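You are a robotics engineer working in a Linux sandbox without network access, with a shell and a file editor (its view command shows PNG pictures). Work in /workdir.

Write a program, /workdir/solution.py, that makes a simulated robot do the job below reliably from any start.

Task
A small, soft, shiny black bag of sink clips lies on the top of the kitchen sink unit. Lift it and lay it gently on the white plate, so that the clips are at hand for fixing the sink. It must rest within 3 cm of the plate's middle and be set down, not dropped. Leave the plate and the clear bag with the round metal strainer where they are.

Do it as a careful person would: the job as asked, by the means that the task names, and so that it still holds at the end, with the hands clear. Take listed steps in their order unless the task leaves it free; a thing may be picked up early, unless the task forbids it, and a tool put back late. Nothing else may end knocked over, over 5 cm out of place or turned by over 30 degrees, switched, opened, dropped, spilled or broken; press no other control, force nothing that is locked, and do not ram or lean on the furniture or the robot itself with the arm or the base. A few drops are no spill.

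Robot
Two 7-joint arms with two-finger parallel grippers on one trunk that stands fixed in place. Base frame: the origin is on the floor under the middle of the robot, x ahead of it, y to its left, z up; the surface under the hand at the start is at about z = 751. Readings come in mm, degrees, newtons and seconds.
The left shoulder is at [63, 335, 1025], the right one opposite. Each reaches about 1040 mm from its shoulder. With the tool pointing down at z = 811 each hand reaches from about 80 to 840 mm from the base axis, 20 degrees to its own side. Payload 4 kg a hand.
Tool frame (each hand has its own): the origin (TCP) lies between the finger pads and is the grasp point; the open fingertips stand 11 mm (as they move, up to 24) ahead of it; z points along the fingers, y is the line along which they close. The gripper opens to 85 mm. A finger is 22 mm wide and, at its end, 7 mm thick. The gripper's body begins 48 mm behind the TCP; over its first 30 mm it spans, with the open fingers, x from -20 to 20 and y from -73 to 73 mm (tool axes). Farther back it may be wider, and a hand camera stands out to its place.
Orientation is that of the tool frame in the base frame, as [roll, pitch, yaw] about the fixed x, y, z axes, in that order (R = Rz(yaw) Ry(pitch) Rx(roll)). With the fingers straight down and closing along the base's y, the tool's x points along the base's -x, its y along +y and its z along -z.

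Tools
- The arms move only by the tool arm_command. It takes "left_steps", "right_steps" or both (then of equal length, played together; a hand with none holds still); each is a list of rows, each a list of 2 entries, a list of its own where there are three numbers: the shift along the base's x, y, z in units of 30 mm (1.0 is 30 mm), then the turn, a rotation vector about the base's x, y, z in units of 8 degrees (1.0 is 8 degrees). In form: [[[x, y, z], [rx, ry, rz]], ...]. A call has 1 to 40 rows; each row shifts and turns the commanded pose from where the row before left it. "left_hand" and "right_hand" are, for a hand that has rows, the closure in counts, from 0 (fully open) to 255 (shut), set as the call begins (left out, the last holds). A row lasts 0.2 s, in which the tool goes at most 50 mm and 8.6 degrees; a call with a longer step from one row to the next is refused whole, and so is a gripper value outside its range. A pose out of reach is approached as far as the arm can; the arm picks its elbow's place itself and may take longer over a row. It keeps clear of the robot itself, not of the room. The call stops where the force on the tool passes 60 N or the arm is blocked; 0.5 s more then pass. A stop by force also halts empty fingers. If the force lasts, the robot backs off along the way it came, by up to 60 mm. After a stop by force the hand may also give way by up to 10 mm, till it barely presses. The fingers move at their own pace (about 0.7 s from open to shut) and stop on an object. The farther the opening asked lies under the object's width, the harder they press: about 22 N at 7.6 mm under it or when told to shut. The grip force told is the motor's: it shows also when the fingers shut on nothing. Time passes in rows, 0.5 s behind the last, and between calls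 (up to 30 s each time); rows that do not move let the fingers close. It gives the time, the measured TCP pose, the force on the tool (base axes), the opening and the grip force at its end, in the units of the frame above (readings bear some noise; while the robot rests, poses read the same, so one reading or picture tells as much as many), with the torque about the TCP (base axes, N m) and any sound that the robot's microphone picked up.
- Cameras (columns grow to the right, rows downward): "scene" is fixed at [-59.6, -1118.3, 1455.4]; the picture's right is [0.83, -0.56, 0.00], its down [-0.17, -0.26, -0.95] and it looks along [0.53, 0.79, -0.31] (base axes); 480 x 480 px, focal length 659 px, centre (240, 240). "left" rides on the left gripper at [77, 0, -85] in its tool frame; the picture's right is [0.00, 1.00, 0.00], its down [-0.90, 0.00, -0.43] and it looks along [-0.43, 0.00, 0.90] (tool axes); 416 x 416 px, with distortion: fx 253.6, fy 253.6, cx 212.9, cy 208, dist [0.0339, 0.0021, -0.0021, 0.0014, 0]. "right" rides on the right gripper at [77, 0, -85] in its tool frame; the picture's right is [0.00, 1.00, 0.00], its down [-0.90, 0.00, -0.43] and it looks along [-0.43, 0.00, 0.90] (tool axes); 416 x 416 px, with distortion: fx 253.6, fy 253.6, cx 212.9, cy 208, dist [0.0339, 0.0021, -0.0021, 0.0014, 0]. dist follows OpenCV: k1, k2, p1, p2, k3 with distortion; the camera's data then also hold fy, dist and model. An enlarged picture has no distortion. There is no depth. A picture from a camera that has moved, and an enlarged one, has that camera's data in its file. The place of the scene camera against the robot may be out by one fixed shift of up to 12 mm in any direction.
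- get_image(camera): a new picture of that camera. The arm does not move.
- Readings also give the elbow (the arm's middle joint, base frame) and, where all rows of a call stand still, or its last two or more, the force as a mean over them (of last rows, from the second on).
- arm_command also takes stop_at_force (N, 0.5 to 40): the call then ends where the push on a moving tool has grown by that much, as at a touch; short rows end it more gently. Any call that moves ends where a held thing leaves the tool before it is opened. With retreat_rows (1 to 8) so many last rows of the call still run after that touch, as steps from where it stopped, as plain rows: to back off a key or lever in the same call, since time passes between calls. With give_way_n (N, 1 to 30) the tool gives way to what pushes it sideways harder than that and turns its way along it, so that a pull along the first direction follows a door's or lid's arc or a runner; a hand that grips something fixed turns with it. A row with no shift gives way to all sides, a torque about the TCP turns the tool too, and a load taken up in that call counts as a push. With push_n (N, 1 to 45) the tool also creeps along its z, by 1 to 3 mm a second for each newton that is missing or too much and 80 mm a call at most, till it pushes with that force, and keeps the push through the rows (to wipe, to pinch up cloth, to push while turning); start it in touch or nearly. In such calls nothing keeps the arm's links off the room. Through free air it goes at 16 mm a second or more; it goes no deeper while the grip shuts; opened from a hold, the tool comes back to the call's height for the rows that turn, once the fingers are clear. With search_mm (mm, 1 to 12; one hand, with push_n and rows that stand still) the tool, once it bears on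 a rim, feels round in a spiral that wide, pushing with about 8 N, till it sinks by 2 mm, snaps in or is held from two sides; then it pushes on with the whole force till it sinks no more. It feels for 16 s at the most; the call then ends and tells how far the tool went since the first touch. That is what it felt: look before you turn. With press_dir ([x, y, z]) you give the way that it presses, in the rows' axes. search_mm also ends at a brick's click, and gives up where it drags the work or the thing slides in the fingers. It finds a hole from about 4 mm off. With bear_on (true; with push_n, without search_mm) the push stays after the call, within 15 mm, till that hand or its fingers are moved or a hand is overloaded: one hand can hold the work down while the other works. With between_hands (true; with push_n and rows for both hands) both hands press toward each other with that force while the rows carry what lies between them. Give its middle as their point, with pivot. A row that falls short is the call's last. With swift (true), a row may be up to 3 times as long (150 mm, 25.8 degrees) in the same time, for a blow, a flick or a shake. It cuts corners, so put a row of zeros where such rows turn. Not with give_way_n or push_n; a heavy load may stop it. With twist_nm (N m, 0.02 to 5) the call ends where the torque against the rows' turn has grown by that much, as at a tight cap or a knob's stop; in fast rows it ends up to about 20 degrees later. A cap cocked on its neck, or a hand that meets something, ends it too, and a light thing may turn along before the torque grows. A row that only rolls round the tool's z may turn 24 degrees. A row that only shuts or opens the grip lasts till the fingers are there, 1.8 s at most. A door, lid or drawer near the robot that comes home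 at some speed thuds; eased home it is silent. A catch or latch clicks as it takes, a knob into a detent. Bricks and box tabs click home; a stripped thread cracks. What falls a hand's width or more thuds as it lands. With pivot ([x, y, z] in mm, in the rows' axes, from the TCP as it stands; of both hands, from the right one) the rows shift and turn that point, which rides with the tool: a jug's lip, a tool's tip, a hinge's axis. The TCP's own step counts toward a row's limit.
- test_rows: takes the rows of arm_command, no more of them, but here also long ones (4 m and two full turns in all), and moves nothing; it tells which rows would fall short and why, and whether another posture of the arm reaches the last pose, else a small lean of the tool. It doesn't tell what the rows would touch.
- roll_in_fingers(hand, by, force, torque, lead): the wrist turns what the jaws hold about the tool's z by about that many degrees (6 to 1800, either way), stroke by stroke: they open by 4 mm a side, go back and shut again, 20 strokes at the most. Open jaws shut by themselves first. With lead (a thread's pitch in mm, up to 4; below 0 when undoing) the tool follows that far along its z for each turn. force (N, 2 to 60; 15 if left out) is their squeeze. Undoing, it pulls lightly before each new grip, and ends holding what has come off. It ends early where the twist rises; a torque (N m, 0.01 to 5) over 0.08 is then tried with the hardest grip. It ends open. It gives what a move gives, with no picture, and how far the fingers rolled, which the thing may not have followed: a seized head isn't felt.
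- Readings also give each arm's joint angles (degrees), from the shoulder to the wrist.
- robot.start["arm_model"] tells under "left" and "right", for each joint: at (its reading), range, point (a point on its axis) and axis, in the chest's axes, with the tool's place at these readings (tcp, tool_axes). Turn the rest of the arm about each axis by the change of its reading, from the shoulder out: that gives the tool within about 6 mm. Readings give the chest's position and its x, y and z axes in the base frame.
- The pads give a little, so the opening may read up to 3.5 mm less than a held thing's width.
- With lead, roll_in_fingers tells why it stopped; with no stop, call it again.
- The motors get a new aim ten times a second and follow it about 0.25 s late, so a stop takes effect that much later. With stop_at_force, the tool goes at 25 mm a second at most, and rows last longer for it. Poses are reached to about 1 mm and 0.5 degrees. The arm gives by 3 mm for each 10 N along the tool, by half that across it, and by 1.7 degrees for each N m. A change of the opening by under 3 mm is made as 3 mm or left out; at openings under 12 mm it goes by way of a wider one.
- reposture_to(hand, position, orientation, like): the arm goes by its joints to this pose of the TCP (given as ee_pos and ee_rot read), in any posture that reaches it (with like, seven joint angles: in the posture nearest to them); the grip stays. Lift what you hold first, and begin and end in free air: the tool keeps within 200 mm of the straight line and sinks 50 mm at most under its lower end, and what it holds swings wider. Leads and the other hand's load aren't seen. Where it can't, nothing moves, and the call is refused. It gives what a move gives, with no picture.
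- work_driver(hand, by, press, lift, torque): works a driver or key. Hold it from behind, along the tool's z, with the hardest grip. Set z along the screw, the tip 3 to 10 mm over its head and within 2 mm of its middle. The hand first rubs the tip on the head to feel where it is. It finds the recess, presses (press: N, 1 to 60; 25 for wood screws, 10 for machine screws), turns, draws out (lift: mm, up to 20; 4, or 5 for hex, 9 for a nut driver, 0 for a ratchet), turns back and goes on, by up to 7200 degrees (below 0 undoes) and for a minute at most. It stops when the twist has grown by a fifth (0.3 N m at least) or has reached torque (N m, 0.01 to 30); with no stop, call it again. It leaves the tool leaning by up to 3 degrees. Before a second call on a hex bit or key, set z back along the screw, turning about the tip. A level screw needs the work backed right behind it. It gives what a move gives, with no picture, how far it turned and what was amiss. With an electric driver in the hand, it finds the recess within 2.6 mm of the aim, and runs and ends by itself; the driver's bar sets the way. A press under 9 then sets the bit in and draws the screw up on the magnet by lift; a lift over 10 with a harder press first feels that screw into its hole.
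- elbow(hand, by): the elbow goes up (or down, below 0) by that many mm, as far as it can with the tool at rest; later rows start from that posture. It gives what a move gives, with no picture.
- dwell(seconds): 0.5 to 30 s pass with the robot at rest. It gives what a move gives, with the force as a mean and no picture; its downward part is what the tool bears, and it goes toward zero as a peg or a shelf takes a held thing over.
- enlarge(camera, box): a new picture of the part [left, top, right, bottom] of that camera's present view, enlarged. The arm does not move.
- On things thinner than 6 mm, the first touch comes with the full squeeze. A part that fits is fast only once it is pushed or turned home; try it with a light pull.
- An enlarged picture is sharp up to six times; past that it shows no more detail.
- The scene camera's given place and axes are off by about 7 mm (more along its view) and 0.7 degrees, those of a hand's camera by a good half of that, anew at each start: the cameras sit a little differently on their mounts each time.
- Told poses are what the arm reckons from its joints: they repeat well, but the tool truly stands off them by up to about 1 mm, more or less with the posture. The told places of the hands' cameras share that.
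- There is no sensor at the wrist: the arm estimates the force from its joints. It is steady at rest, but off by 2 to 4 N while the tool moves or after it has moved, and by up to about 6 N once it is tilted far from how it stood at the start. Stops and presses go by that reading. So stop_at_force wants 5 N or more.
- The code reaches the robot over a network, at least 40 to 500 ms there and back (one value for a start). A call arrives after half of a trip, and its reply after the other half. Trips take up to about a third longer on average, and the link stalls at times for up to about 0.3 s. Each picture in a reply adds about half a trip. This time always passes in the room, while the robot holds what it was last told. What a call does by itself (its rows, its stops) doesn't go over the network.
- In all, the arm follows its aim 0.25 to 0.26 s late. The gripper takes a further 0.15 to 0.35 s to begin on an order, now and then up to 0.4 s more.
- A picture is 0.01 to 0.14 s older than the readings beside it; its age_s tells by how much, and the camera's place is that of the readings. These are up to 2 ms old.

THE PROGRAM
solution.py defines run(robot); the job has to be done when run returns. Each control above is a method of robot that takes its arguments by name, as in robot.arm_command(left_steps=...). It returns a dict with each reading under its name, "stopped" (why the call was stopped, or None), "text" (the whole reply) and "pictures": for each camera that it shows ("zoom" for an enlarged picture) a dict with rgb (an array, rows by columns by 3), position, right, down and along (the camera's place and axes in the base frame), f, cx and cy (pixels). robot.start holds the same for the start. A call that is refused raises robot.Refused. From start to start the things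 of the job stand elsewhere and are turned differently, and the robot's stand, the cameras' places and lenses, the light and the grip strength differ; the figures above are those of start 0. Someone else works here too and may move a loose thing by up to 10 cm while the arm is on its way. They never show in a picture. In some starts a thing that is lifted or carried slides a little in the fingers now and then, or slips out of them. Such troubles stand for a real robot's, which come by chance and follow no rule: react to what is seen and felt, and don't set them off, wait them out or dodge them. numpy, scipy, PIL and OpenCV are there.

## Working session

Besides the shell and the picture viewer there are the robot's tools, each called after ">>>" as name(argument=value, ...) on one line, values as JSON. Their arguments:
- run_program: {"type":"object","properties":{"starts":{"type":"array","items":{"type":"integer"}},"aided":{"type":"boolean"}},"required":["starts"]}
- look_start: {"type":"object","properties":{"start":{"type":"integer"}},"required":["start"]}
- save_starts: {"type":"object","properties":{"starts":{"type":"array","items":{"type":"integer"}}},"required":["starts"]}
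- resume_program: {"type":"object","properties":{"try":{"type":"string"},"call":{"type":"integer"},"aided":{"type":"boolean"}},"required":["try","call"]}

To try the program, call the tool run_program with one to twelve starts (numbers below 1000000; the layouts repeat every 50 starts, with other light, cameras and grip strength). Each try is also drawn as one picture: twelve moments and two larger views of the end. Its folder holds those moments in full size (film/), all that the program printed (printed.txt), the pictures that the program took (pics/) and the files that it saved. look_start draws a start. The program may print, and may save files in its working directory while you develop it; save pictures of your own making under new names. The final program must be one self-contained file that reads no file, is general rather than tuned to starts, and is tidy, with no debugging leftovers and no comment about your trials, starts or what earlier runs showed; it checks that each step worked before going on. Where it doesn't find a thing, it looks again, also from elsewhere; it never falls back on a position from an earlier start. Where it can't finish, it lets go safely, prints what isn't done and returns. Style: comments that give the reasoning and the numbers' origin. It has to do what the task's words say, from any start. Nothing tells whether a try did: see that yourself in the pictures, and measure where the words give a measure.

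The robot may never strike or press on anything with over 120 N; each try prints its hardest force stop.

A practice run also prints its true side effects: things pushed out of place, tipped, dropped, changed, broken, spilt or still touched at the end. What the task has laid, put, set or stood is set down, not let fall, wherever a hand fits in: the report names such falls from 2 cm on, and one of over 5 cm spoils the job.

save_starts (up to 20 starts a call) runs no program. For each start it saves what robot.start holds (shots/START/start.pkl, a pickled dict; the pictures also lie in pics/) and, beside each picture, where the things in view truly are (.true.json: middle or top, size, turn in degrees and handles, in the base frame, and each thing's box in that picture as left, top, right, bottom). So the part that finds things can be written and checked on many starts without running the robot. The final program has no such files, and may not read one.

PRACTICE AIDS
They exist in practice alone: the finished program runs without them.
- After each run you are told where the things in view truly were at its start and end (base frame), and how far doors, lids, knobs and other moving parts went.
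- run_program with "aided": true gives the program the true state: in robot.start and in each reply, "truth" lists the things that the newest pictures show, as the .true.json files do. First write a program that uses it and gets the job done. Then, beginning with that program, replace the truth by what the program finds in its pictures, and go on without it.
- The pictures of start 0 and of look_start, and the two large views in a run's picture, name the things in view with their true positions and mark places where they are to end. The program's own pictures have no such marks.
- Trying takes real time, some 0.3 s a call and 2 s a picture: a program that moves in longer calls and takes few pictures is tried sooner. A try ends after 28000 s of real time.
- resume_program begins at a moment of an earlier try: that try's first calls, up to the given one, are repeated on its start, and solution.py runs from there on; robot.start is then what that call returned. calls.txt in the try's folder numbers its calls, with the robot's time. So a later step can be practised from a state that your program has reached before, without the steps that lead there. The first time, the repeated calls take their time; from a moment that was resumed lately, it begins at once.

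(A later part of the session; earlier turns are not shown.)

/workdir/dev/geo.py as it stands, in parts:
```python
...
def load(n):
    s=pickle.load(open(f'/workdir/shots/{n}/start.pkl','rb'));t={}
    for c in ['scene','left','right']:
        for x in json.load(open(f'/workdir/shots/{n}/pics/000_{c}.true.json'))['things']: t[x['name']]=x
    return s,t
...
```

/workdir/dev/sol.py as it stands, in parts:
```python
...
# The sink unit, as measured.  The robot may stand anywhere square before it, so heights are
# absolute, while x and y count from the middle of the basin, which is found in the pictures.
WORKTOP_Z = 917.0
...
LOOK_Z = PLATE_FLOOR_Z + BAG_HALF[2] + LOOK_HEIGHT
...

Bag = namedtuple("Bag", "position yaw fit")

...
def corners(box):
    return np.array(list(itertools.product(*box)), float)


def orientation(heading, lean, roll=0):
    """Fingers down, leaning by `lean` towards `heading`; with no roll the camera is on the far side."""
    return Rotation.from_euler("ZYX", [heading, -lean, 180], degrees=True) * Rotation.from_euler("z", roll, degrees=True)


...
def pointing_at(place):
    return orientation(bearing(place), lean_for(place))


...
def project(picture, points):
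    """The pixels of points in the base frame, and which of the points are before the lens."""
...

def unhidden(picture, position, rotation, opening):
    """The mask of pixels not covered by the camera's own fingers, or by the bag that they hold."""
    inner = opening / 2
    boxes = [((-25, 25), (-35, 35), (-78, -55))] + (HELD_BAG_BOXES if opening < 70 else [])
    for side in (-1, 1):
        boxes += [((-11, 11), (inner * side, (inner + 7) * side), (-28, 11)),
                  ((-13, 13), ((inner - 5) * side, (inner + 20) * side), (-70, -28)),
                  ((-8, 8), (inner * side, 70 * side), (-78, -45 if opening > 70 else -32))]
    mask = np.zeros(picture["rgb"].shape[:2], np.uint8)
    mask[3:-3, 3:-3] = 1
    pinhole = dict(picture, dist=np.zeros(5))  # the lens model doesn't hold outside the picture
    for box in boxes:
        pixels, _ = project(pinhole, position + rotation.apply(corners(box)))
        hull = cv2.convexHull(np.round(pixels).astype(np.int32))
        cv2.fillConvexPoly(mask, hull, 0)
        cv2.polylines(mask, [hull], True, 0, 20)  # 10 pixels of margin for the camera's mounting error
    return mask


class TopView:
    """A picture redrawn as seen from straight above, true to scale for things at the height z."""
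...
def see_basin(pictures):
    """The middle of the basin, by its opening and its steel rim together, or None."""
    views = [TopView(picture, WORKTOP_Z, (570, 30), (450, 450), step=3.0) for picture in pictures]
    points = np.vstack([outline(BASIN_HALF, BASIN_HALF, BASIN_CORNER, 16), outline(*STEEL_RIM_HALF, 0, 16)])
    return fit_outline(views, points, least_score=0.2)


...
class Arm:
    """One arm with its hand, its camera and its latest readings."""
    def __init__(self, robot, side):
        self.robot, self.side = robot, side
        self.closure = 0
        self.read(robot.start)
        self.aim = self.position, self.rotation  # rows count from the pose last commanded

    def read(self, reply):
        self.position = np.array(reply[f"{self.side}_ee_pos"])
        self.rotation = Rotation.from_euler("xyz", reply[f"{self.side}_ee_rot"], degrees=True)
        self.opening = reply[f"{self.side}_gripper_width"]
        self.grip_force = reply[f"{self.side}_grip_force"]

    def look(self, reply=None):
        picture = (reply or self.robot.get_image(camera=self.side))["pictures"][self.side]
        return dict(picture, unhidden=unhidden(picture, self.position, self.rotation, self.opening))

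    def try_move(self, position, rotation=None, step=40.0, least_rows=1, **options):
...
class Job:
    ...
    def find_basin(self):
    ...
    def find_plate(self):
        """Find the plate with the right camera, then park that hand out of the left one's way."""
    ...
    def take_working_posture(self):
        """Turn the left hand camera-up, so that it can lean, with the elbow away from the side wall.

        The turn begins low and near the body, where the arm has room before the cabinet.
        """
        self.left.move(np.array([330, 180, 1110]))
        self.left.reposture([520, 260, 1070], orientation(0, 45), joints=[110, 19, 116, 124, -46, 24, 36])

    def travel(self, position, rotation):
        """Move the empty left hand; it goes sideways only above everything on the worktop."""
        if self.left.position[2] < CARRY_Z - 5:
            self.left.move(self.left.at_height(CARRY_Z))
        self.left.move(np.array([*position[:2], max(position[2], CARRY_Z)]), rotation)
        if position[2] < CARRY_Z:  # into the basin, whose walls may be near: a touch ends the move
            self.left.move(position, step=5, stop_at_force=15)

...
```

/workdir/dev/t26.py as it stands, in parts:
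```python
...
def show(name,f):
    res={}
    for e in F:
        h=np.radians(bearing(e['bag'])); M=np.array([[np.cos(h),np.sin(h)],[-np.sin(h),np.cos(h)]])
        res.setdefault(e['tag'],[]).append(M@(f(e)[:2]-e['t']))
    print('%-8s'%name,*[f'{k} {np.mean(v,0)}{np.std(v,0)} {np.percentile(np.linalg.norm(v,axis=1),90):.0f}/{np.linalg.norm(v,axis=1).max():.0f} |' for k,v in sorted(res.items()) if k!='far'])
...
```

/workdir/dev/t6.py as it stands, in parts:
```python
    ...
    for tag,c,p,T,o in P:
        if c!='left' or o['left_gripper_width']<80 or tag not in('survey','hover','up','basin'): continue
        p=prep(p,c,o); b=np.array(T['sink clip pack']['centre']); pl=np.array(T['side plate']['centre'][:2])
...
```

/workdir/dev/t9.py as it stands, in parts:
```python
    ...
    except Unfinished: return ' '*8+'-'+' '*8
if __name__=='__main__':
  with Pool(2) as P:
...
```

View /workdir/dev/m1.png

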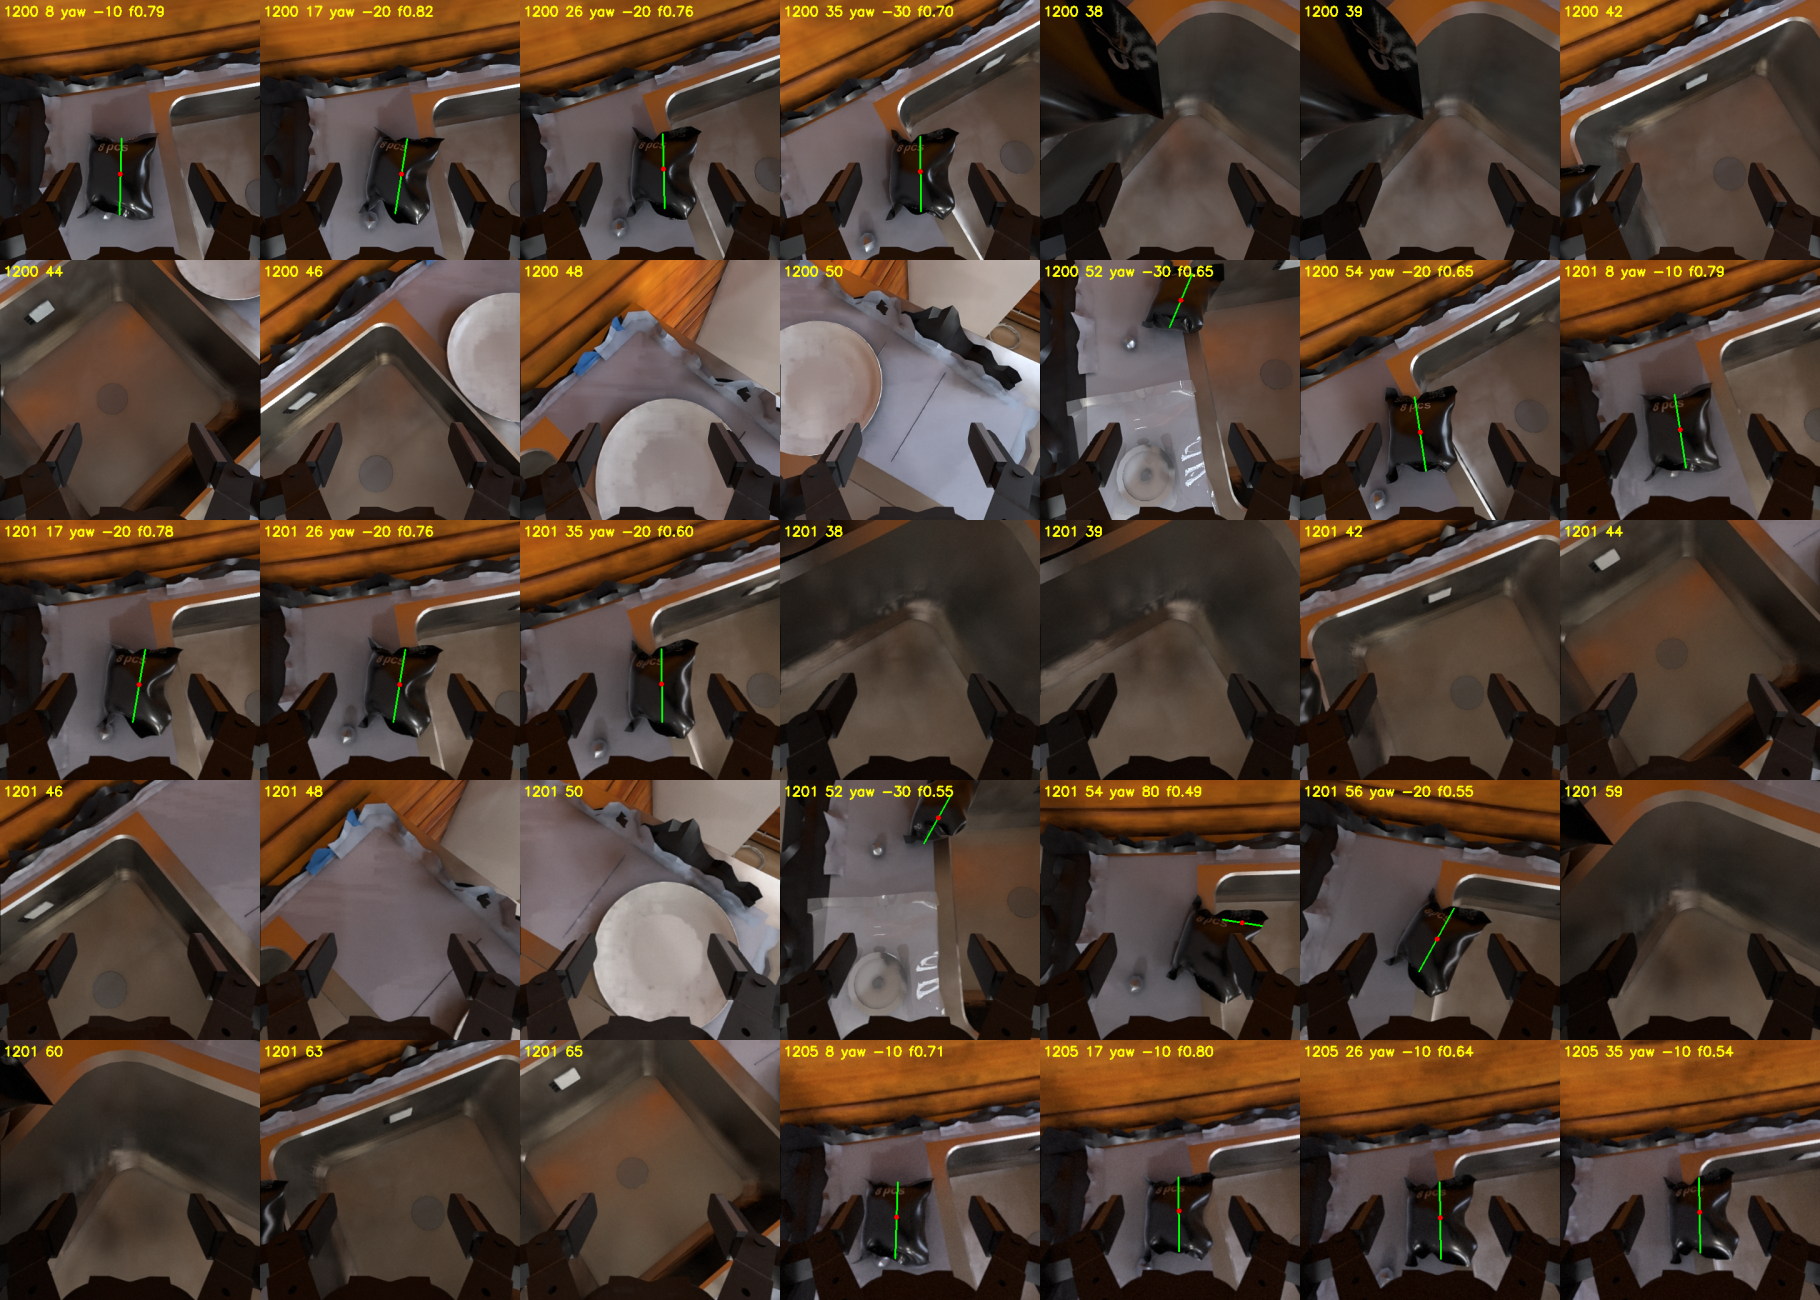

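```bash
cd /workdir && cat > dev/post.py <<'E'
import pickle,sys
L=pickle.load(open(sys.argv[1]+'/log.pkl','rb'))
for i,(n,k,o) in enumerate(L):
    if 'left_ee_pos' in o and n!='get_image' and i>=int(sys.argv[2]): print(i,n[:4],[round(x) for x in o['left_ee_pos']],[round(x) for x in o['left_ee_rot']],[round(x) for x in o['left_joint angles']],[round(x) for x in o['left_elbow']],(o.get('stopped') or '')[:110])
E
python dev/post.py runs/021_start1200 33; python dev/post.py runs/021_start1201 33;  python dev/post.py runs/020_start600 4; python - <<'E'
import pickle
M=pickle.load(open('/workdir/shots/0/start.pkl','rb'))['arm_model']; print(M['left']['range'])
E
```

```text
33 arm_ [660, 227, 1013] [-180, -39, -30] [36, 29, 53, 100, -69, 48, 80] [231, 214, 1391] 
34 arm_ [659, 227, 1042] [-180, -39, -30] [38, 27, 55, 97, -64, 51, 74] [219, 218, 1398] 
36 arm_ [670, 142, 1012] [-180, -39, 40] [68, 66, 96, 72, -48, 70, -33] [216, -24, 1191] 
37 arm_ [669, 141, 875] [180, -39, 40] [70, 76, 89, 82, -57, 57, -33] [213, -51, 1116] 
40 arm_ [670, 141, 1010] [180, -39, 40] [68, 66, 96, 73, -48, 69, -33] [215, -24, 1192] 
41 arm_ [624, 52, 1046] [-180, -35, -27] [69, 36, 72, 91, -58, 51, 44] [160, 101, 1363] 
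43 arm_ [474, -18, 1046] [180, -35, -41] [97, 24, 79, 106, -51, 43, 46] [50, 153, 1406] 
45 arm_ [624, -129, 1046] [-180, -35, -40] [69, 46, 66, 69, -60, 59, 35] [179, 47, 1312] 
47 arm_ [634, -349, 1047] [-180, -45, -50] [62, 63, 62, 30, -65, 57, 17] [243, 1, 1213] 
49 arm_ [434, -348, 1047] [-180, -35, -62] [84, 51, 63, 55, -59, 62, 28] [102, 1, 1284] 
51 arm_ [475, 272, 1047] [-180, -35, -9] [114, 16, 126, 124, -40, 37, 45] [25, 211, 1427] 
53 arm_ [651, 219, 1042] [180, -39, -30] [141, -28, 124, 98, 16, 29, 13] [217, 439, 1400] 
55 arm_ [655, 218, 999] [180, -39, -20] [155, -25, 141, 104, 21, 18, -4] [227, 390, 1407] 
56 arm_ [656, 219, 948] [-180, -39, -20] [162, -29, 150, 108, 26, 9, -8] [254, 376, 1395] 
57 arm_ [656, 218, 960] [-179, -40, -21] [161, -28, 148, 107, 25, 11, -7] [247, 378, 1399] 
58 arm_ [655, 218, 1011] [180, -39, -20] [153, -25, 138, 102, 22, 21, -4] [222, 393, 1408] 
59 arm_ [655, 218, 1011] [180, -39, -20] [153, -25, 138, 103, 22, 21, -4] [222, 393, 1408] 
60 arm_ [606, -86, 1011] [180, -39, -38] [176, -57, 94, 88, 86, 61, -51] [409, 345, 1260] 
61 arm_ [605, -88, 1011] [180, -39, -38] [175, -58, 92, 88, 88, 62, -52] [415, 346, 1250] 
62 arm_ [605, -88, 1011] [180, -39, -38] [175, -58, 92, 88, 88, 62, -52] [415, 346, 1250] 
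63 arm_ [606, -88, 1012] [180, -39, -38] [175, -58, 92, 88, 88, 62, -51] [415, 346, 1251] 
64 arm_ [624, 41, 1013] [-180, -39, -31] [158, -55, 89, 98, 86, 60, -54] [382, 447, 1269] stopped in row 7 (left hand): the arm was blocked (upper arm on something outside); the commanded pose is now 
65 arm_ [617, 37, 1011] [-179, -39, -34] [158, -55, 89, 99, 86, 60, -53] [382, 447, 1269] stopped in row 4 (left hand): the arm was blocked (upper arm on something outside); the commanded pose is now 
66 arm_ [618, 37, 1011] [-179, -39, -33] [158, -55, 89, 99, 87, 59, -53] [382, 447, 1269] 
67 arm_ [618, 40, 1041] [-179, -39, -33] [158, -53, 86, 96, 83, 62, -50] [373, 447, 1281] 
68 arm_ [592, 16, 1044] [180, -39, -35] [159, -52, 86, 98, 81, 61, -52] [371, 436, 1288] stopped in row 2 (left hand): the arm was blocked; the commanded pose is now the measured one
33 arm_ [670, 278, 1012] [-180, -35, -20] [37, 31, 59, 96, -62, 50, 67] [244, 202, 1381] 
34 arm_ [670, 278, 1043] [-180, -35, -20] [38, 30, 61, 93, -58, 52, 62] [232, 206, 1388] 
36 arm_ [688, 175, 1012] [172, -29, 62] [57, 62, 91, 62, -48, 79, -51] [275, 21, 1214] 
37 arm_ [688, 175, 874] [172, -29, 62] [60, 72, 85, 75, -55, 65, -49] [274, -11, 1147] 
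40 arm_ [688, 175, 1010] [172, -29, 62] [57, 63, 91, 63, -48, 79, -50] [275, 21, 1213] 
41 arm_ [618, 100, 1046] [180, -35, -23] [68, 31, 71, 96, -54, 47, 44] [153, 129, 1383] 
43 arm_ [468, 30, 1046] [-180, -35, -37] [101, 16, 82, 112, -42, 36, 40] [46, 205, 1426] 
45 arm_ [617, -81, 1046] [-180, -35, -37] [69, 40, 63, 78, -56, 53, 37] [167, 76, 1343] 
47 arm_ [628, -300, 1045] [-180, -38, -48] [61, 60, 58, 32, -58, 65, 16] [246, 16, 1234] 
49 arm_ [428, -300, 1046] [-180, -35, -60] [87, 44, 60, 68, -55, 56, 32] [82, 33, 1322] 
51 arm_ [468, 321, 1046] [-180, -35, -2] [118, 14, 135, 125, -35, 35, 40] [23, 228, 1432] 
53 arm_ [669, 320, 1045] [-180, -35, -2] [143, -26, 128, 94, 38, 38, -28] [215, 428, 1404] 
55 arm_ [660, 272, 1041] [180, -35, 10] [162, -24, 142, 94, 44, 41, -51] [221, 365, 1412] 
57 arm_ [693, 185, 1012] [180, -45, 30] [175, -46, 120, 85, 87, 78, -103] [359, 340, 1321] 
58 arm_ [693, 186, 874] [-180, -45, 30] [175, -60, 120, 94, 103, 78, -118] [423, 345, 1237] 
61 arm_ [693, 185, 1010] [-180, -45, 30] [173, -50, 112, 86, 92, 84, -103] [378, 355, 1300] 
62 arm_ [618, 101, 1046] [-180, -35, -23] [153, -51, 86, 96, 78, 66, -53] [351, 468, 1296] 
64 arm_ [468, 32, 1045] [-180, -35, -37] [153, -44, 76, 112, 74, 64, -61] [323, 450, 1330] 
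66 arm_ [605, -69, 1046] [180, -35, -37] [176, -55, 90, 81, 80, 69, -45] [402, 345, 1269] 
67 arm_ [444, 76, 1083] [-180, -36, -37] [143, -44, 63, 114, 68, 70, -57] [298, 497, 1329] stopped in row 8 (left hand): the arm was blocked (forearm on something outside); the commanded pose is now th
4 arm_ [330, 180, 1110] [180, 0, 180] [13, 0, -16, 95, 0, 85, 151] [58, 336, 1446] 
5 repo [520, 260, 1070] [-180, -45, 0] [110, 19, 116, 124, -46, 24, 37] [25, 190, 1420] 
7 arm_ [671, 297, 1042] [180, -40, -10] [44, 29, 65, 100, -65, 43, 60] [216, 194, 1391] 
9 arm_ [673, 301, 1000] [180, -40, -10] [39, 31, 59, 104, -73, 38, 70] [235, 198, 1384] 
10 arm_ [673, 300, 945] [180, -40, -10] [35, 35, 54, 108, -86, 35, 83] [265, 195, 1367] 
11 arm_ [673, 300, 957] [180, -40, -9] [36, 34, 54, 108, -84, 35, 80] [257, 197, 1372] 
12 arm_ [673, 300, 1012] [180, -40, -9] [40, 30, 61, 103, -70, 40, 67] [230, 196, 1386] 
13 arm_ [576, -301, 1013] [-180, -40, -51] [72, 53, 55, 56, -59, 50, 29] [176, 9, 1271] 
15 arm_ [596, -331, 1012] [180, -38, -51] [65, 60, 55, 38, -57, 59, 19] [221, 1, 1232] 
16 arm_ [596, -332, 966] [180, -39, -51] [67, 62, 54, 45, -60, 52, 24] [211, -10, 1221] stopped in row 15 (left hand): the force on the tool changed by as much as was asked; the commanded pose now l
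17 arm_ [596, -331, 961] [180, -38, -51] [67, 62, 54, 44, -60, 53, 24] [214, -11, 1218] 
18 arm_ [596, -332, 1044] [180, -38, -51] [63, 60, 55, 31, -56, 64, 15] [234, 9, 1234] 
20 arm_ [535, -253, 1071] [180, -38, -51] [76, 44, 58, 64, -54, 55, 30] [138, 44, 1323] 
[[-175.0, 175.0], [-126.0, 126.0], [-175.0, 175.0], [2.0, 145.0], [-175.0, 175.0], [-117.0, 117.0], [-175.0, 175.0]]
```

```bash
cd /workdir && cat > dev/t29.py <<'E'
import pickle,glob,sys; sys.path.insert(0,'dev')
from sol import *
def tool_view(o,side='left',step=0.5):
    p=o['pictures'][side]; return p
def view(p,pos,rot,step=0.5,half=(75,40),centre=(0,-10)):
    M=rot.inv().as_matrix()[[1,2,0]]
    q=dict(p,position=M@(p['position']-pos),right=M@p['right'],down=M@p['down'],along=M@p['along'],unhidden=np.ones(p['rgb'].shape[:2],np.uint8))
    return TopView(q,11,centre,half,step)
def load(run):
    L=pickle.load(open(run+'/log.pkl','rb')); out=[]; last=None
    for n,k,o in L:
        if 'left_ee_pos' in o: last=o
        if (n=='start' or n=='get_image' and k['camera']=='left') and last['left_gripper_width']>80:
            out.append((o['pictures']['left'],np.array(last['left_ee_pos']),Rotation.from_euler('xyz',last['left_ee_rot'],degrees=True)))
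    return out
if __name__=='__main__':
    rows=[]
    for run in sys.argv[1:]:
        ims=[]
        for a in load(run)[:3]:
            v=view(*a); im=(255*(v.rgb/255)**0.6).astype(np.uint8).transpose(1,0,2)[::-1].copy()
            im=cv2.resize(im,None,fx=2,fy=2)
            for y in (-42.5,42.5): cv2.line(im,(int((y+75)*4),0),(int((y+75)*4),30),(0,255,0),1)
            cv2.line(im,(280,int((30-11)*4)),(320,int((30-11)*4)),(0,255,0),1)
            cv2.putText(im,run[-9:],(5,15),0,.5,(255,255,0),1); ims.append(im)
        rows.append(np.hstack(ims))
    cv2.imwrite('dev/m1.png',np.vstack(rows)[...,::-1])
E
python dev/t29.py runs/020_start608 runs/017_start908 runs/020_start1113 runs/019_start1005
```

```text
(no output)
```

View /workdir/dev/m1.png

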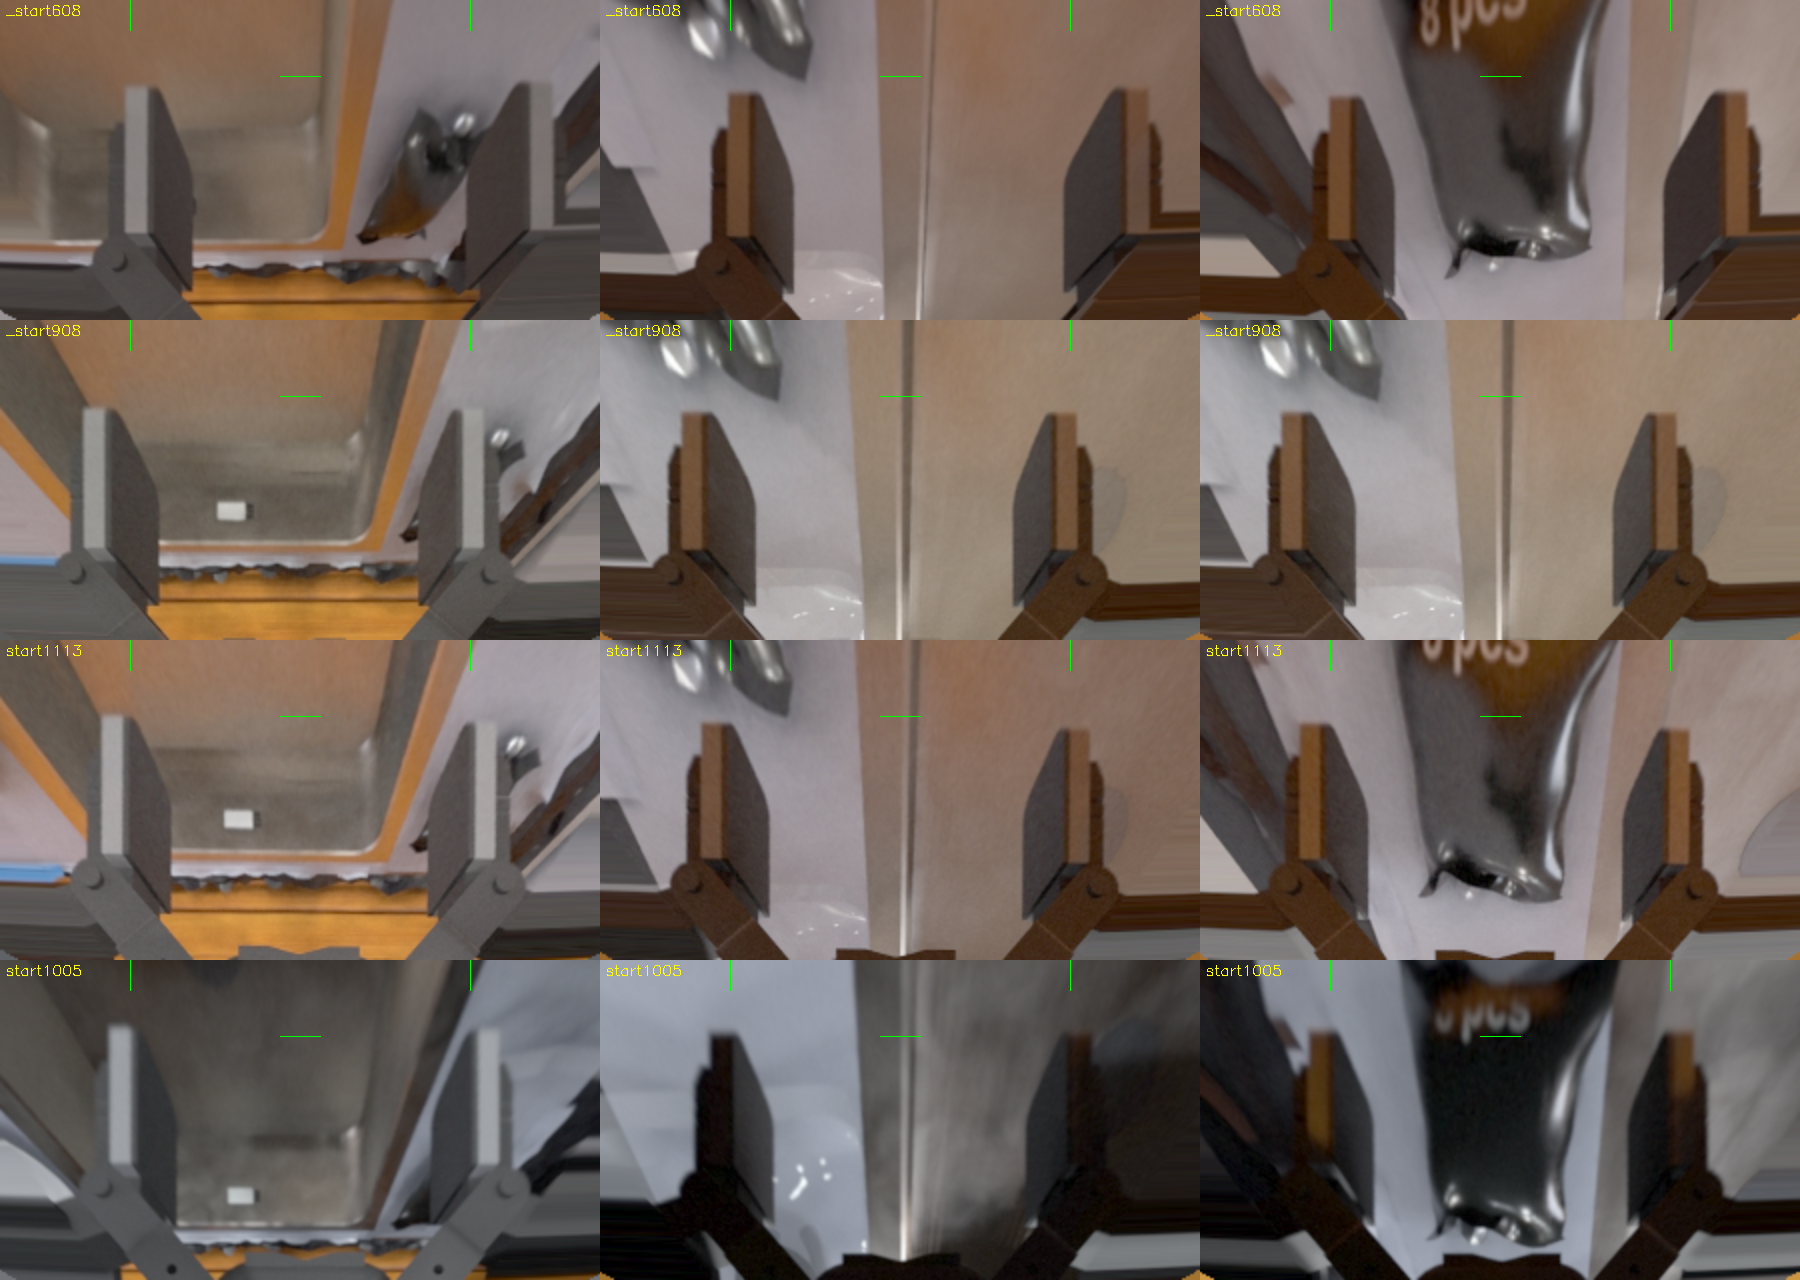

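```bash
cd /workdir && cat > dev/t30.py <<'E'
import pickle,glob,sys; sys.path.insert(0,'dev')
from t29 import *
def bars(p,pos,rot):
    v=view(p,pos,rot,step=0.5,half=(75,10),centre=(0,-9))
    prof=np.log(v.rgb.mean(axis=2)+5).mean(axis=1); y=v.xy[:,0,0]
    ridge=prof-np.maximum(np.roll(prof,9),np.roll(prof,-9))
    ridge=cv2.blur(ridge.astype(np.float32)[None],(7,1))[0]
    pair=np.minimum.outer(ridge,ridge); gap=y[None]-y[:,None]; mid=(y[None]+y[:,None])/2
    ok=(gap>80)&(gap<110)&(abs(mid)<20)
    s=np.where(ok,np.add.outer(ridge,ridge)+2*pair,-9)/4; i=np.unravel_index(s.argmax(),s.shape)
    far=np.where((abs(mid-mid[i])>2.5),s,-9).max()
    return mid[i],gap[i],pair[i],s[i],far
if __name__=='__main__':
    rows=[];seen=set()
    for f in sorted(glob.glob('runs/*/log.pkl')):
        run=f.split('/')[1]
        if int(run[:3])==21: continue
        L=pickle.load(open(f,'rb'))
        try: o=L[0][2]; p=o['pictures']['left']
        except Exception: continue
        b=bars(p,np.array(o['left_ee_pos']),Rotation.from_euler('xyz',o['left_ee_rot'],degrees=True))
        e=(np.nan,np.nan)
        if int(run[:3])>=13 and 'truth' in o:
          for i,(n,k,o) in enumerate(L):
            if k.get('stop_at_force')==10:
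                Tb={x['name']:x for x in L[i-1][2].get('truth',[])}['sink clip pack']['centre']
                R=Rotation.from_euler('xyz',o['left_ee_rot'],degrees=True); y=R.apply([0,1,0]); x=np.cross(y,[0,0,1]); d=np.array(o['left_ee_pos'])-Tb; e=(d@x,d@y);break
        rows.append((run,*b,*e))
    a=np.array([r[1:] for r in rows])
    for r in sorted(rows,key=lambda r:r[4]-r[5])[:14]: print('%s mid %5.1f gap %5.1f min %.2f s %.2f far %.2f along %.1f across %.1f'%r)
    print(len(a),'mid',a[:,0].mean(),a[:,0].std(),'gap',a[:,1].mean(),a[:,1].std(),a[:,1].min(),a[:,1].max(),'min ridge',np.sort(a[:,2])[:5])
    m=~np.isnan(a[:,-1]); print('corr',np.corrcoef(a[m,0],a[m,-1])[0,1],np.polyfit(a[m,0],a[m,-1],1),'resid',(a[m,-1]-a[m,0]).mean(),(a[m,-1]-a[m,0]).std(),np.sort(a[m,-1]-a[m,0])[[0,1,-2,-1]])
    print('corr gap/along',np.corrcoef(a[m,1],a[m,-2])[0,1])
    new=np.array([int(r[0][:3])>=17 for r in rows])&m; print('new only',(a[new,-1]-a[new,0]).mean(),(a[new,-1]-a[new,0]).std(),a[new,-1].std(), np.sort(a[new,-1]-a[new,0])[[0,1,-2,-1]])
E
python dev/t30.py
```

```text
013_start602 mid   4.2 gap  89.5 min 0.34 s 0.37 far 0.27 along 6.7 across -0.7
010_start407 mid   1.2 gap  88.5 min 0.54 s 0.60 far 0.50 along nan across nan
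013_start605 mid  -2.2 gap  90.5 min 0.53 s 0.60 far 0.49 along 2.3 across -5.9
018_start915 mid   1.2 gap  89.5 min 0.54 s 0.59 far 0.45 along 2.9 across -0.8
012_start500 mid  -1.8 gap  89.5 min 0.46 s 0.53 far 0.36 along nan across nan
015_start500 mid  -1.8 gap  89.5 min 0.46 s 0.53 far 0.36 along 7.1 across -3.3
018_start500 mid  -1.8 gap  89.5 min 0.46 s 0.53 far 0.36 along 6.9 across -4.0
020_start500 mid  -1.8 gap  89.5 min 0.46 s 0.53 far 0.36 along 8.1 across 0.5
016_start805 mid  -1.5 gap  99.0 min 0.82 s 0.83 far 0.64 along -1.0 across -1.1
009_start411 mid   0.8 gap  91.5 min 0.62 s 0.67 far 0.48 along nan across nan
010_start411 mid   0.8 gap  91.5 min 0.62 s 0.67 far 0.48 along nan across nan
019_start1001 mid  -1.2 gap  91.5 min 0.68 s 0.71 far 0.52 along -0.5 across 2.7
013_start601 mid  -2.8 gap  97.5 min 0.53 s 0.62 far 0.41 along 0.3 across -6.7
009_start400 mid   0.5 gap  88.0 min 0.63 s 0.67 far 0.46 along nan across nan
143 mid -0.21853146853146854 2.758785574018997 gap 93.51398601398601 4.293410162677125 83.5 103.0 min ridge [0.33755091 0.4420318  0.46360901 0.46360901 0.46360901]
corr 0.7300685957140752 [ 0.94471194 -1.27478831] resid -1.2522524133878103 2.6098000666377836 [-6.41108486 -5.77050226  3.91373531  4.0097249 ]
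corr gap/along -0.35269154241285844
new only -0.24788637424658316 2.901221240151934 4.234788292494542 [-6.41108486 -5.28531418  3.91373531  4.0097249 ]
```

```bash
cd /workdir && cp dev/sol.py dev/sol_v3.py && python - <<'E'
s=open('dev/sol.py').read()
s=s.replace('''def unhidden(picture, position, rotation, opening):''','''def camera_error(picture, position, rotation):
    """How far the camera sits beside its stated place, along the tool's y; 0 if that doesn't show.

    This error reaches 10 mm, and the open jaws have only 4 mm to spare on each side of the bag.
    In the start pose the pads' sides (5 mm wide, in the plane x = 11) shine as two bars, 93 mm
    apart, with the TCP midway between them.
    """
    step = 0.5
    y = np.arange(-70, 70, step)
    plane = np.array([position + rotation.apply(corners(([11], y, [z]))) for z in range(-19, 1)])
    pixels = project(picture, plane)[0].astype(np.float32)
    sampled = cv2.remap(picture["rgb"], pixels, None, cv2.INTER_LINEAR, borderMode=cv2.BORDER_REPLICATE)
    light = np.log(sampled.mean(axis=2) + 5).mean(axis=0)
    beside = np.maximum(*(np.roll(light, round(shift / step)) for shift in (-4.5, 4.5)))
    shine = np.convolve(light - beside, np.ones(7) / 7, "same")  # 0.3 log units or more on a bar
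    bars = [np.argmax(np.where(abs(y - expected) < 18, shine, -np.inf)) for expected in (-46.5, 46.5)]
    # The camera's error towards or from the fingers changes their apparent distance by up to a tenth.
    found = shine[bars].min() > 0.15 and abs(y[bars[1]] - y[bars[0]] - 93) < 14
    return -y[bars].mean() if found else 0.0


def unhidden(picture, position, rotation, opening):''')
s=s.replace('''        self.aim = self.position, self.rotation  # rows count from the pose last commanded
''','''        self.aim = self.position, self.rotation  # rows count from the pose last commanded
        self.camera_error = camera_error(robot.start["pictures"][side], self.position, self.rotation)
''')
s=s.replace('''        return dict(picture, unhidden=unhidden(picture, self.position, self.rotation, self.opening))
''','''        picture = dict(picture, position=picture["position"] + self.rotation.apply([0, self.camera_error, 0]))
        return dict(picture, unhidden=unhidden(picture, self.position, self.rotation, self.opening))
''')
open('dev/sol.py','w').write(s)
E
cat > dev/t31.py <<'E'
import pickle,glob,sys; sys.path.insert(0,'dev')
from t30 import *
import sol, sol_v3
rows=[];seen=set()
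files=[(f.split('/')[1][9:],f) for f in sorted(glob.glob('runs/*/log.pkl'))]+[(f.split('/')[1],f) for f in glob.glob('shots/*/start.pkl')]
for s,f in files:
    if s in seen: continue
    L=pickle.load(open(f,'rb'))
    try: o=L[0][2] if isinstance(L,list) else L; p=o['pictures']['left']
    except Exception: continue
    seen.add(s); r=[int(s)]
    for side in('left','right'):
        a=(o['pictures'][side],np.array(o[side+'_ee_pos']),Rotation.from_euler('xyz',o[side+'_ee_rot'],degrees=True))
        b=bars(*a); r+=[camera_error(*a),-b[0],b[1],b[2]]
    class R: start=o
    for m in (sol,sol_v3):
        r+=list(m.see_basin([m.Arm(R,side).look(o) for side in('left','right')]))
    rows.append(r)
a=np.array(rows); print(len(a))
np.set_printoptions(suppress=True,precision=2,linewidth=200)
print(a[(abs(a[:,1]-a[:,2])>0.6)|(abs(a[:,5]-a[:,6])>0.6)])
print(a[:,[1,5]].std(0),abs(a[:,[1,5]]).max(0),a[:,[4,8]].min(0),a[:,[3,7]].min(0),a[:,[3,7]].max(0))
for c in (9,11):
    e=(a[:,c:c+2]-[511,32]+25)%50-25; print('basin err',e.mean(0),e.std(0),abs(e).max(0))
E
python dev/t31.py
```

```text
154
[[718.    -1.75  -1.75  83.5    0.77   0.    -2.25 107.5    0.63 663.    30.   663.    30.  ]]
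[2.53 2.53] [9.5 6.5] [0.34 0.32] [82.5 84.5] [103.  107.5]
basin err [ 0.12 -0.06] [2.88 1.81] [9. 5.]
basin err [ 0.01 -0.03] [2.84 2.84] [9. 8.]
```

```bash
cd /workdir && sed -i 's/- 93) < 14/- 93) < 18/; s/changes their apparent distance by up to a tenth/changes their apparent distance by up to 15 mm/' dev/sol.py && cat > dev/flip.py <<'E'


def run(robot):
    job = Job(robot); left = job.left
    job.find_basin(); job.find_plate(); job.take_working_posture()
    last = {}
    rd = left.read
    def read(r): last.update(r); rd(r)
    left.read = read
    def show(t): print(t, left.position.round(), np.round(last['left_joint angles']), np.round(last['left_elbow']), last['clock'], last['stopped'])
    left.read(robot.dwell(seconds=0.5)); show('start')
    def rule():
        if last['left_joint angles'][1] < 25:
            left.read(robot.elbow(hand='left', by=1390 - last['left_elbow'][2])); show('  elbow')
    for xy, head in (((113, 400), 20), ((-90, 0), None), ((-90, 290), None), ((110, 290), None), ((-130, -330), None), ((-90, 290), None), ((90, 230), -30),
                     ((10, 330), -13), ((200, 380), 10), ((-90, 290), None), ((60, 70), None), ((-90, 290), None), ((60, -330), None)):
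        p = np.append(job.basin + xy, LOOK_Z)
        rule()
        job.travel(p, pointing_at(p) if head is None else orientation(head, 35)); show(str(xy))
        if last['left_joint angles'][1] < 0: print('FLIPPED'); return
E
cat dev/sol.py dev/flip.py > solution.py; python -c "import solution"
```

```text
(no output)
```

>>> run_program(starts=[1310,1302,1301], aided=true)

```text
start 1310: the program ran to its end; ended at 62 s after 23 calls; force stops 0; side effects: none; picture: runs/022_start1310/film.png
truly, at the start (base frame, mm): sink clip pack middle [624.0, 397.0, 947.0]; side plate middle [354.0, -221.0, 927.0], turned 8.0 degrees; strainer kit bag middle [370.0, 420.0, 935.0]; bagged sink strainer middle [370.0, 420.0, 928.0], turned -90.0 degrees
truly, at the end (base frame, mm): sink clip pack middle [624.0, 397.0, 947.0]; side plate middle [354.0, -221.0, 927.0], turned 8.0 degrees
start [ 520.  260. 1070.] [110.  19. 116. 124. -47.  24.  37.] [  25.  191. 1421.] 15.0 None
  elbow [ 520.  260. 1070.] [100.  30. 117. 124. -64.  37.  52.] [  39.  117. 1387.] 16.8 None
(113, 400) [ 626.  483. 1047.] [ 38.  36.  83.  99. -59.  50.  42.] [ 263.  184. 1364.] 19.8 None
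(-90, 0) [ 424.   85. 1047.] [118.  27. 115. 122. -56.  50.  58.] [ -20.  148. 1396.] 23.8 None
(-90, 290) [ 424.  373. 1047.] [104.  26. 140. 130. -47.  46.  55.] [  32.  146. 1403.] 26.9 None
(110, 290) [ 623.  374. 1046.] [ 47.  26.  74. 102. -51.  43.  44.] [ 197.  197. 1400.] 29.0 None
(-130, -330) [ 383. -246. 1047.] [ 95.  34.  59.  84. -50.  48.  36.] [  47.   88. 1369.] 33.9 None
(-90, 290) [ 423.  374. 1047.] [132.  17. 156. 129. -29.  35.  35.] [ -11.  224. 1426.] 38.7 None
  elbow [ 423.  374. 1047.] [ 96.  29. 138. 130. -51.  51.  60.] [  54.  122. 1391.] 40.9 None
(90, 230) [ 604.  314. 1046.] [ 35.  23.  64. 101. -59.  59.  80.] [ 203.  240. 1410.] 43.5 None
  elbow [ 603.  314. 1047.] [ 40.  28.  74. 101. -64.  65.  84.] [ 219.  209. 1395.] 44.9 None
(10, 330) [ 523.  414. 1046.] [ 49.  18.  91. 114. -58.  56.  82.] [ 158.  235. 1423.] 46.6 None
  elbow [ 523.  414. 1047.] [ 48.  28. 100. 114. -66.  68.  88.] [ 206.  189. 1394.] 48.1 None
(200, 380) [ 714.  464. 1046.] [ 29.  50.  88.  83. -75.  68.  48.] [ 350.  180. 1290.] 49.9 None
(-90, 290) [ 423.  374. 1047.] [ 79.  40. 137. 130. -60.  68.  71.] [ 126.   66. 1346.] 52.3 None
(60, 70) [ 573.  154. 1047.] [ 76.  47. 105. 106. -75.  70.  61.] [ 148.   30. 1307.] 54.7 None
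(-90, 290) [ 423.  374. 1048.] [ 80.  39. 137. 130. -59.  67.  71.] [ 124.   69. 1349.] 56.9 None
(60, -330) [ 574. -246. 1048.] [ 76.  63.  94.  56. -88.  78.  32.] [ 166.  -33. 1209.] 61.7 None

start 1302: the program ran to its end; ended at 55 s after 24 calls; force stops 0; side effects: none; picture: runs/022_start1302/film.png
truly, at the start (base frame, mm): sink clip pack middle [624.0, 297.0, 947.0]; side plate middle [464.0, -355.0, 927.0], turned 165.0 degrees; strainer kit bag middle [370.0, 320.0, 935.0]; bagged sink strainer middle [370.0, 320.0, 928.0], turned -90.0 degrees
truly, at the end (base frame, mm): sink clip pack middle [624.0, 297.0, 947.0]; side plate middle [464.0, -355.0, 927.0], turned 165.0 degrees
start [ 520.  260. 1070.] [110.  19. 116. 124. -47.  24.  37.] [  24.  189. 1420.] 13.9 None
  elbow [ 520.  260. 1070.] [102.  27. 116. 124. -61.  34.  50.] [  34.  133. 1396.] 15.4 None
(113, 400) [ 623.  382. 1047.] [ 55.  38.  90. 101. -55.  50.  29.] [ 222.  118. 1350.] 17.2 None
(-90, 0) [ 420.  -18. 1047.] [113.  25.  95. 113. -54.  46.  51.] [-1.000e+00  1.550e+02  1.403e+03] 20.3 None
(-90, 290) [ 420.  272. 1047.] [120.  25. 142. 130. -46.  47.  55.] [ -17.  166. 1405.] 22.7 None
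  elbow [ 420.  272. 1047.] [112.  29. 138. 130. -51.  52.  61.] [-1.00e+00  1.30e+02  1.39e+03] 24.0 None
(110, 290) [ 620.  273. 1047.] [ 58.  28.  78. 102. -54.  47.  47.] [ 175.  163. 1394.] 26.0 None
(-130, -330) [ 381. -348. 1047.] [ 90.  47.  60.  62. -56.  58.  29.] [  68.   17. 1307.] 30.1 None
(-90, 290) [ 420.  273. 1046.] [135.  20. 149. 130. -38.  40.  46.] [ -30.  216. 1420.] 34.0 None
  elbow [ 420.  272. 1047.] [112.  29. 138. 130. -51.  52.  61.] [  -2.  133. 1392.] 35.6 None
(90, 230) [ 600.  212. 1048.] [ 54.  25.  72. 102. -60.  55.  70.] [ 174.  187. 1404.] 37.7 None
  elbow [ 600.  212. 1047.] [ 57.  28.  78. 102. -64.  59.  73.] [ 180.  164. 1392.] 38.9 None
(10, 330) [ 520.  313. 1047.] [ 77.  20. 104. 118. -56.  50.  68.] [ 108.  187. 1418.] 40.4 None
  elbow [ 520.  313. 1047.] [ 71.  30. 108. 118. -64.  61.  75.] [ 142.  131. 1386.] 41.8 None
(200, 380) [ 711.  362. 1047.] [ 43.  50.  90.  86. -71.  65.  39.] [ 308.  118. 1291.] 43.5 None
(-90, 290) [ 422.  274. 1048.] [ 97.  37. 136. 130. -58.  66.  70.] [  46.   71. 1356.] 46.5 None
(60, 70) [ 571.   53. 1048.] [ 81.  45.  97.  99. -73.  67.  56.] [ 122.   32. 1316.] 48.7 None
(-90, 290) [ 421.  273. 1047.] [ 98.  37. 137. 130. -59.  65.  71.] [  43.   73. 1358.] 50.8 None
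(60, -330) [ 571. -348. 1047.] [ 68.  65.  86.  31. -85.  73.  18.] [ 215.  -22. 1196.] 54.8 None

start 1301: the program ran to its end; ended at 63 s after 24 calls; force stops 0; side effects: none; picture: runs/022_start1301/film.png
truly, at the start (base frame, mm): sink clip pack middle [674.0, 347.0, 947.0]; side plate middle [409.0, -300.0, 927.0], turned 175.0 degrees; strainer kit bag middle [420.0, 370.0, 935.0]; bagged sink strainer middle [420.0, 370.0, 928.0], turned -90.0 degrees
truly, at the end (base frame, mm): sink clip pack middle [674.0, 347.0, 947.0]; side plate middle [409.0, -300.0, 927.0], turned 175.0 degrees
start [ 520.  260. 1070.] [110.  19. 116. 124. -46.  24.  36.] [  24.  189. 1420.] 18.1 None
  elbow [ 520.  260. 1070.] [102.  28. 116. 124. -60.  34.  49.] [  34.  132. 1395.] 19.6 None
(113, 400) [ 675.  436. 1048.] [ 40.  41.  81.  91. -58.  53.  31.] [ 282.  161. 1340.] 22.3 None
(-90, 0) [ 472.   37. 1047.] [103.  22.  91. 112. -51.  43.  49.] [  35.  165. 1411.] 26.2 None
  elbow [ 473.   38. 1047.] [102.  29.  97. 112. -60.  50.  56.] [  29.  122. 1389.] 27.5 None
(-90, 290) [ 472.  327. 1047.] [ 96.  23. 124. 125. -51.  46.  56.] [  58.  158. 1409.] 29.7 None
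  elbow [ 472.  327. 1047.] [ 88.  30. 123. 125. -57.  54.  62.] [  82.  118. 1388.] 31.0 None
(110, 290) [ 672.  326. 1048.] [ 48.  39.  83.  94. -66.  58.  50.] [ 251.  138. 1347.] 33.4 None
(-130, -330) [ 432. -295. 1047.] [ 91.  49.  73.  69. -66.  63.  37.] [  66.    7. 1295.] 37.6 None
(-90, 290) [ 472.  327. 1048.] [105.  18. 127. 125. -44.  40.  49.] [  41.  195. 1423.] 41.6 None
  elbow [ 472.  327. 1048.] [ 89.  29. 124. 125. -57.  54.  62.] [  80.  120. 1389.] 43.1 None
(90, 230) [ 652.  266. 1047.] [ 40.  34.  71.  93. -67.  66.  77.] [ 247.  184. 1372.] 44.8 None
(10, 330) [ 573.  367. 1047.] [ 49.  24.  85. 109. -61.  56.  74.] [ 186.  204. 1406.] 47.1 None
  elbow [ 573.  366. 1047.] [ 50.  29.  91. 109. -66.  62.  77.] [ 204.  180. 1391.] 48.3 None
(200, 380) [ 763.  417. 1049.] [ 30.  52.  83.  74. -72.  66.  37.] [ 356.  175. 1281.] 50.7 None
(-90, 290) [ 472.  327. 1047.] [ 84.  33. 124. 125. -60.  59.  66.] [  99.   97. 1374.] 53.2 None
(60, 70) [ 623.  107. 1048.] [ 70.  44.  90.  95. -71.  64.  53.] [ 170.   55. 1324.] 55.3 None
(-90, 290) [ 473.  327. 1047.] [ 85.  33. 124. 125. -60.  58.  65.] [  96.  101. 1376.] 58.2 None
(60, -330) [ 623. -294. 1048.] [ 62.  64.  81.  30. -80.  74.  18.] [ 2.460e+02 -1.000e+00  1.206e+03] 63.0 None
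```

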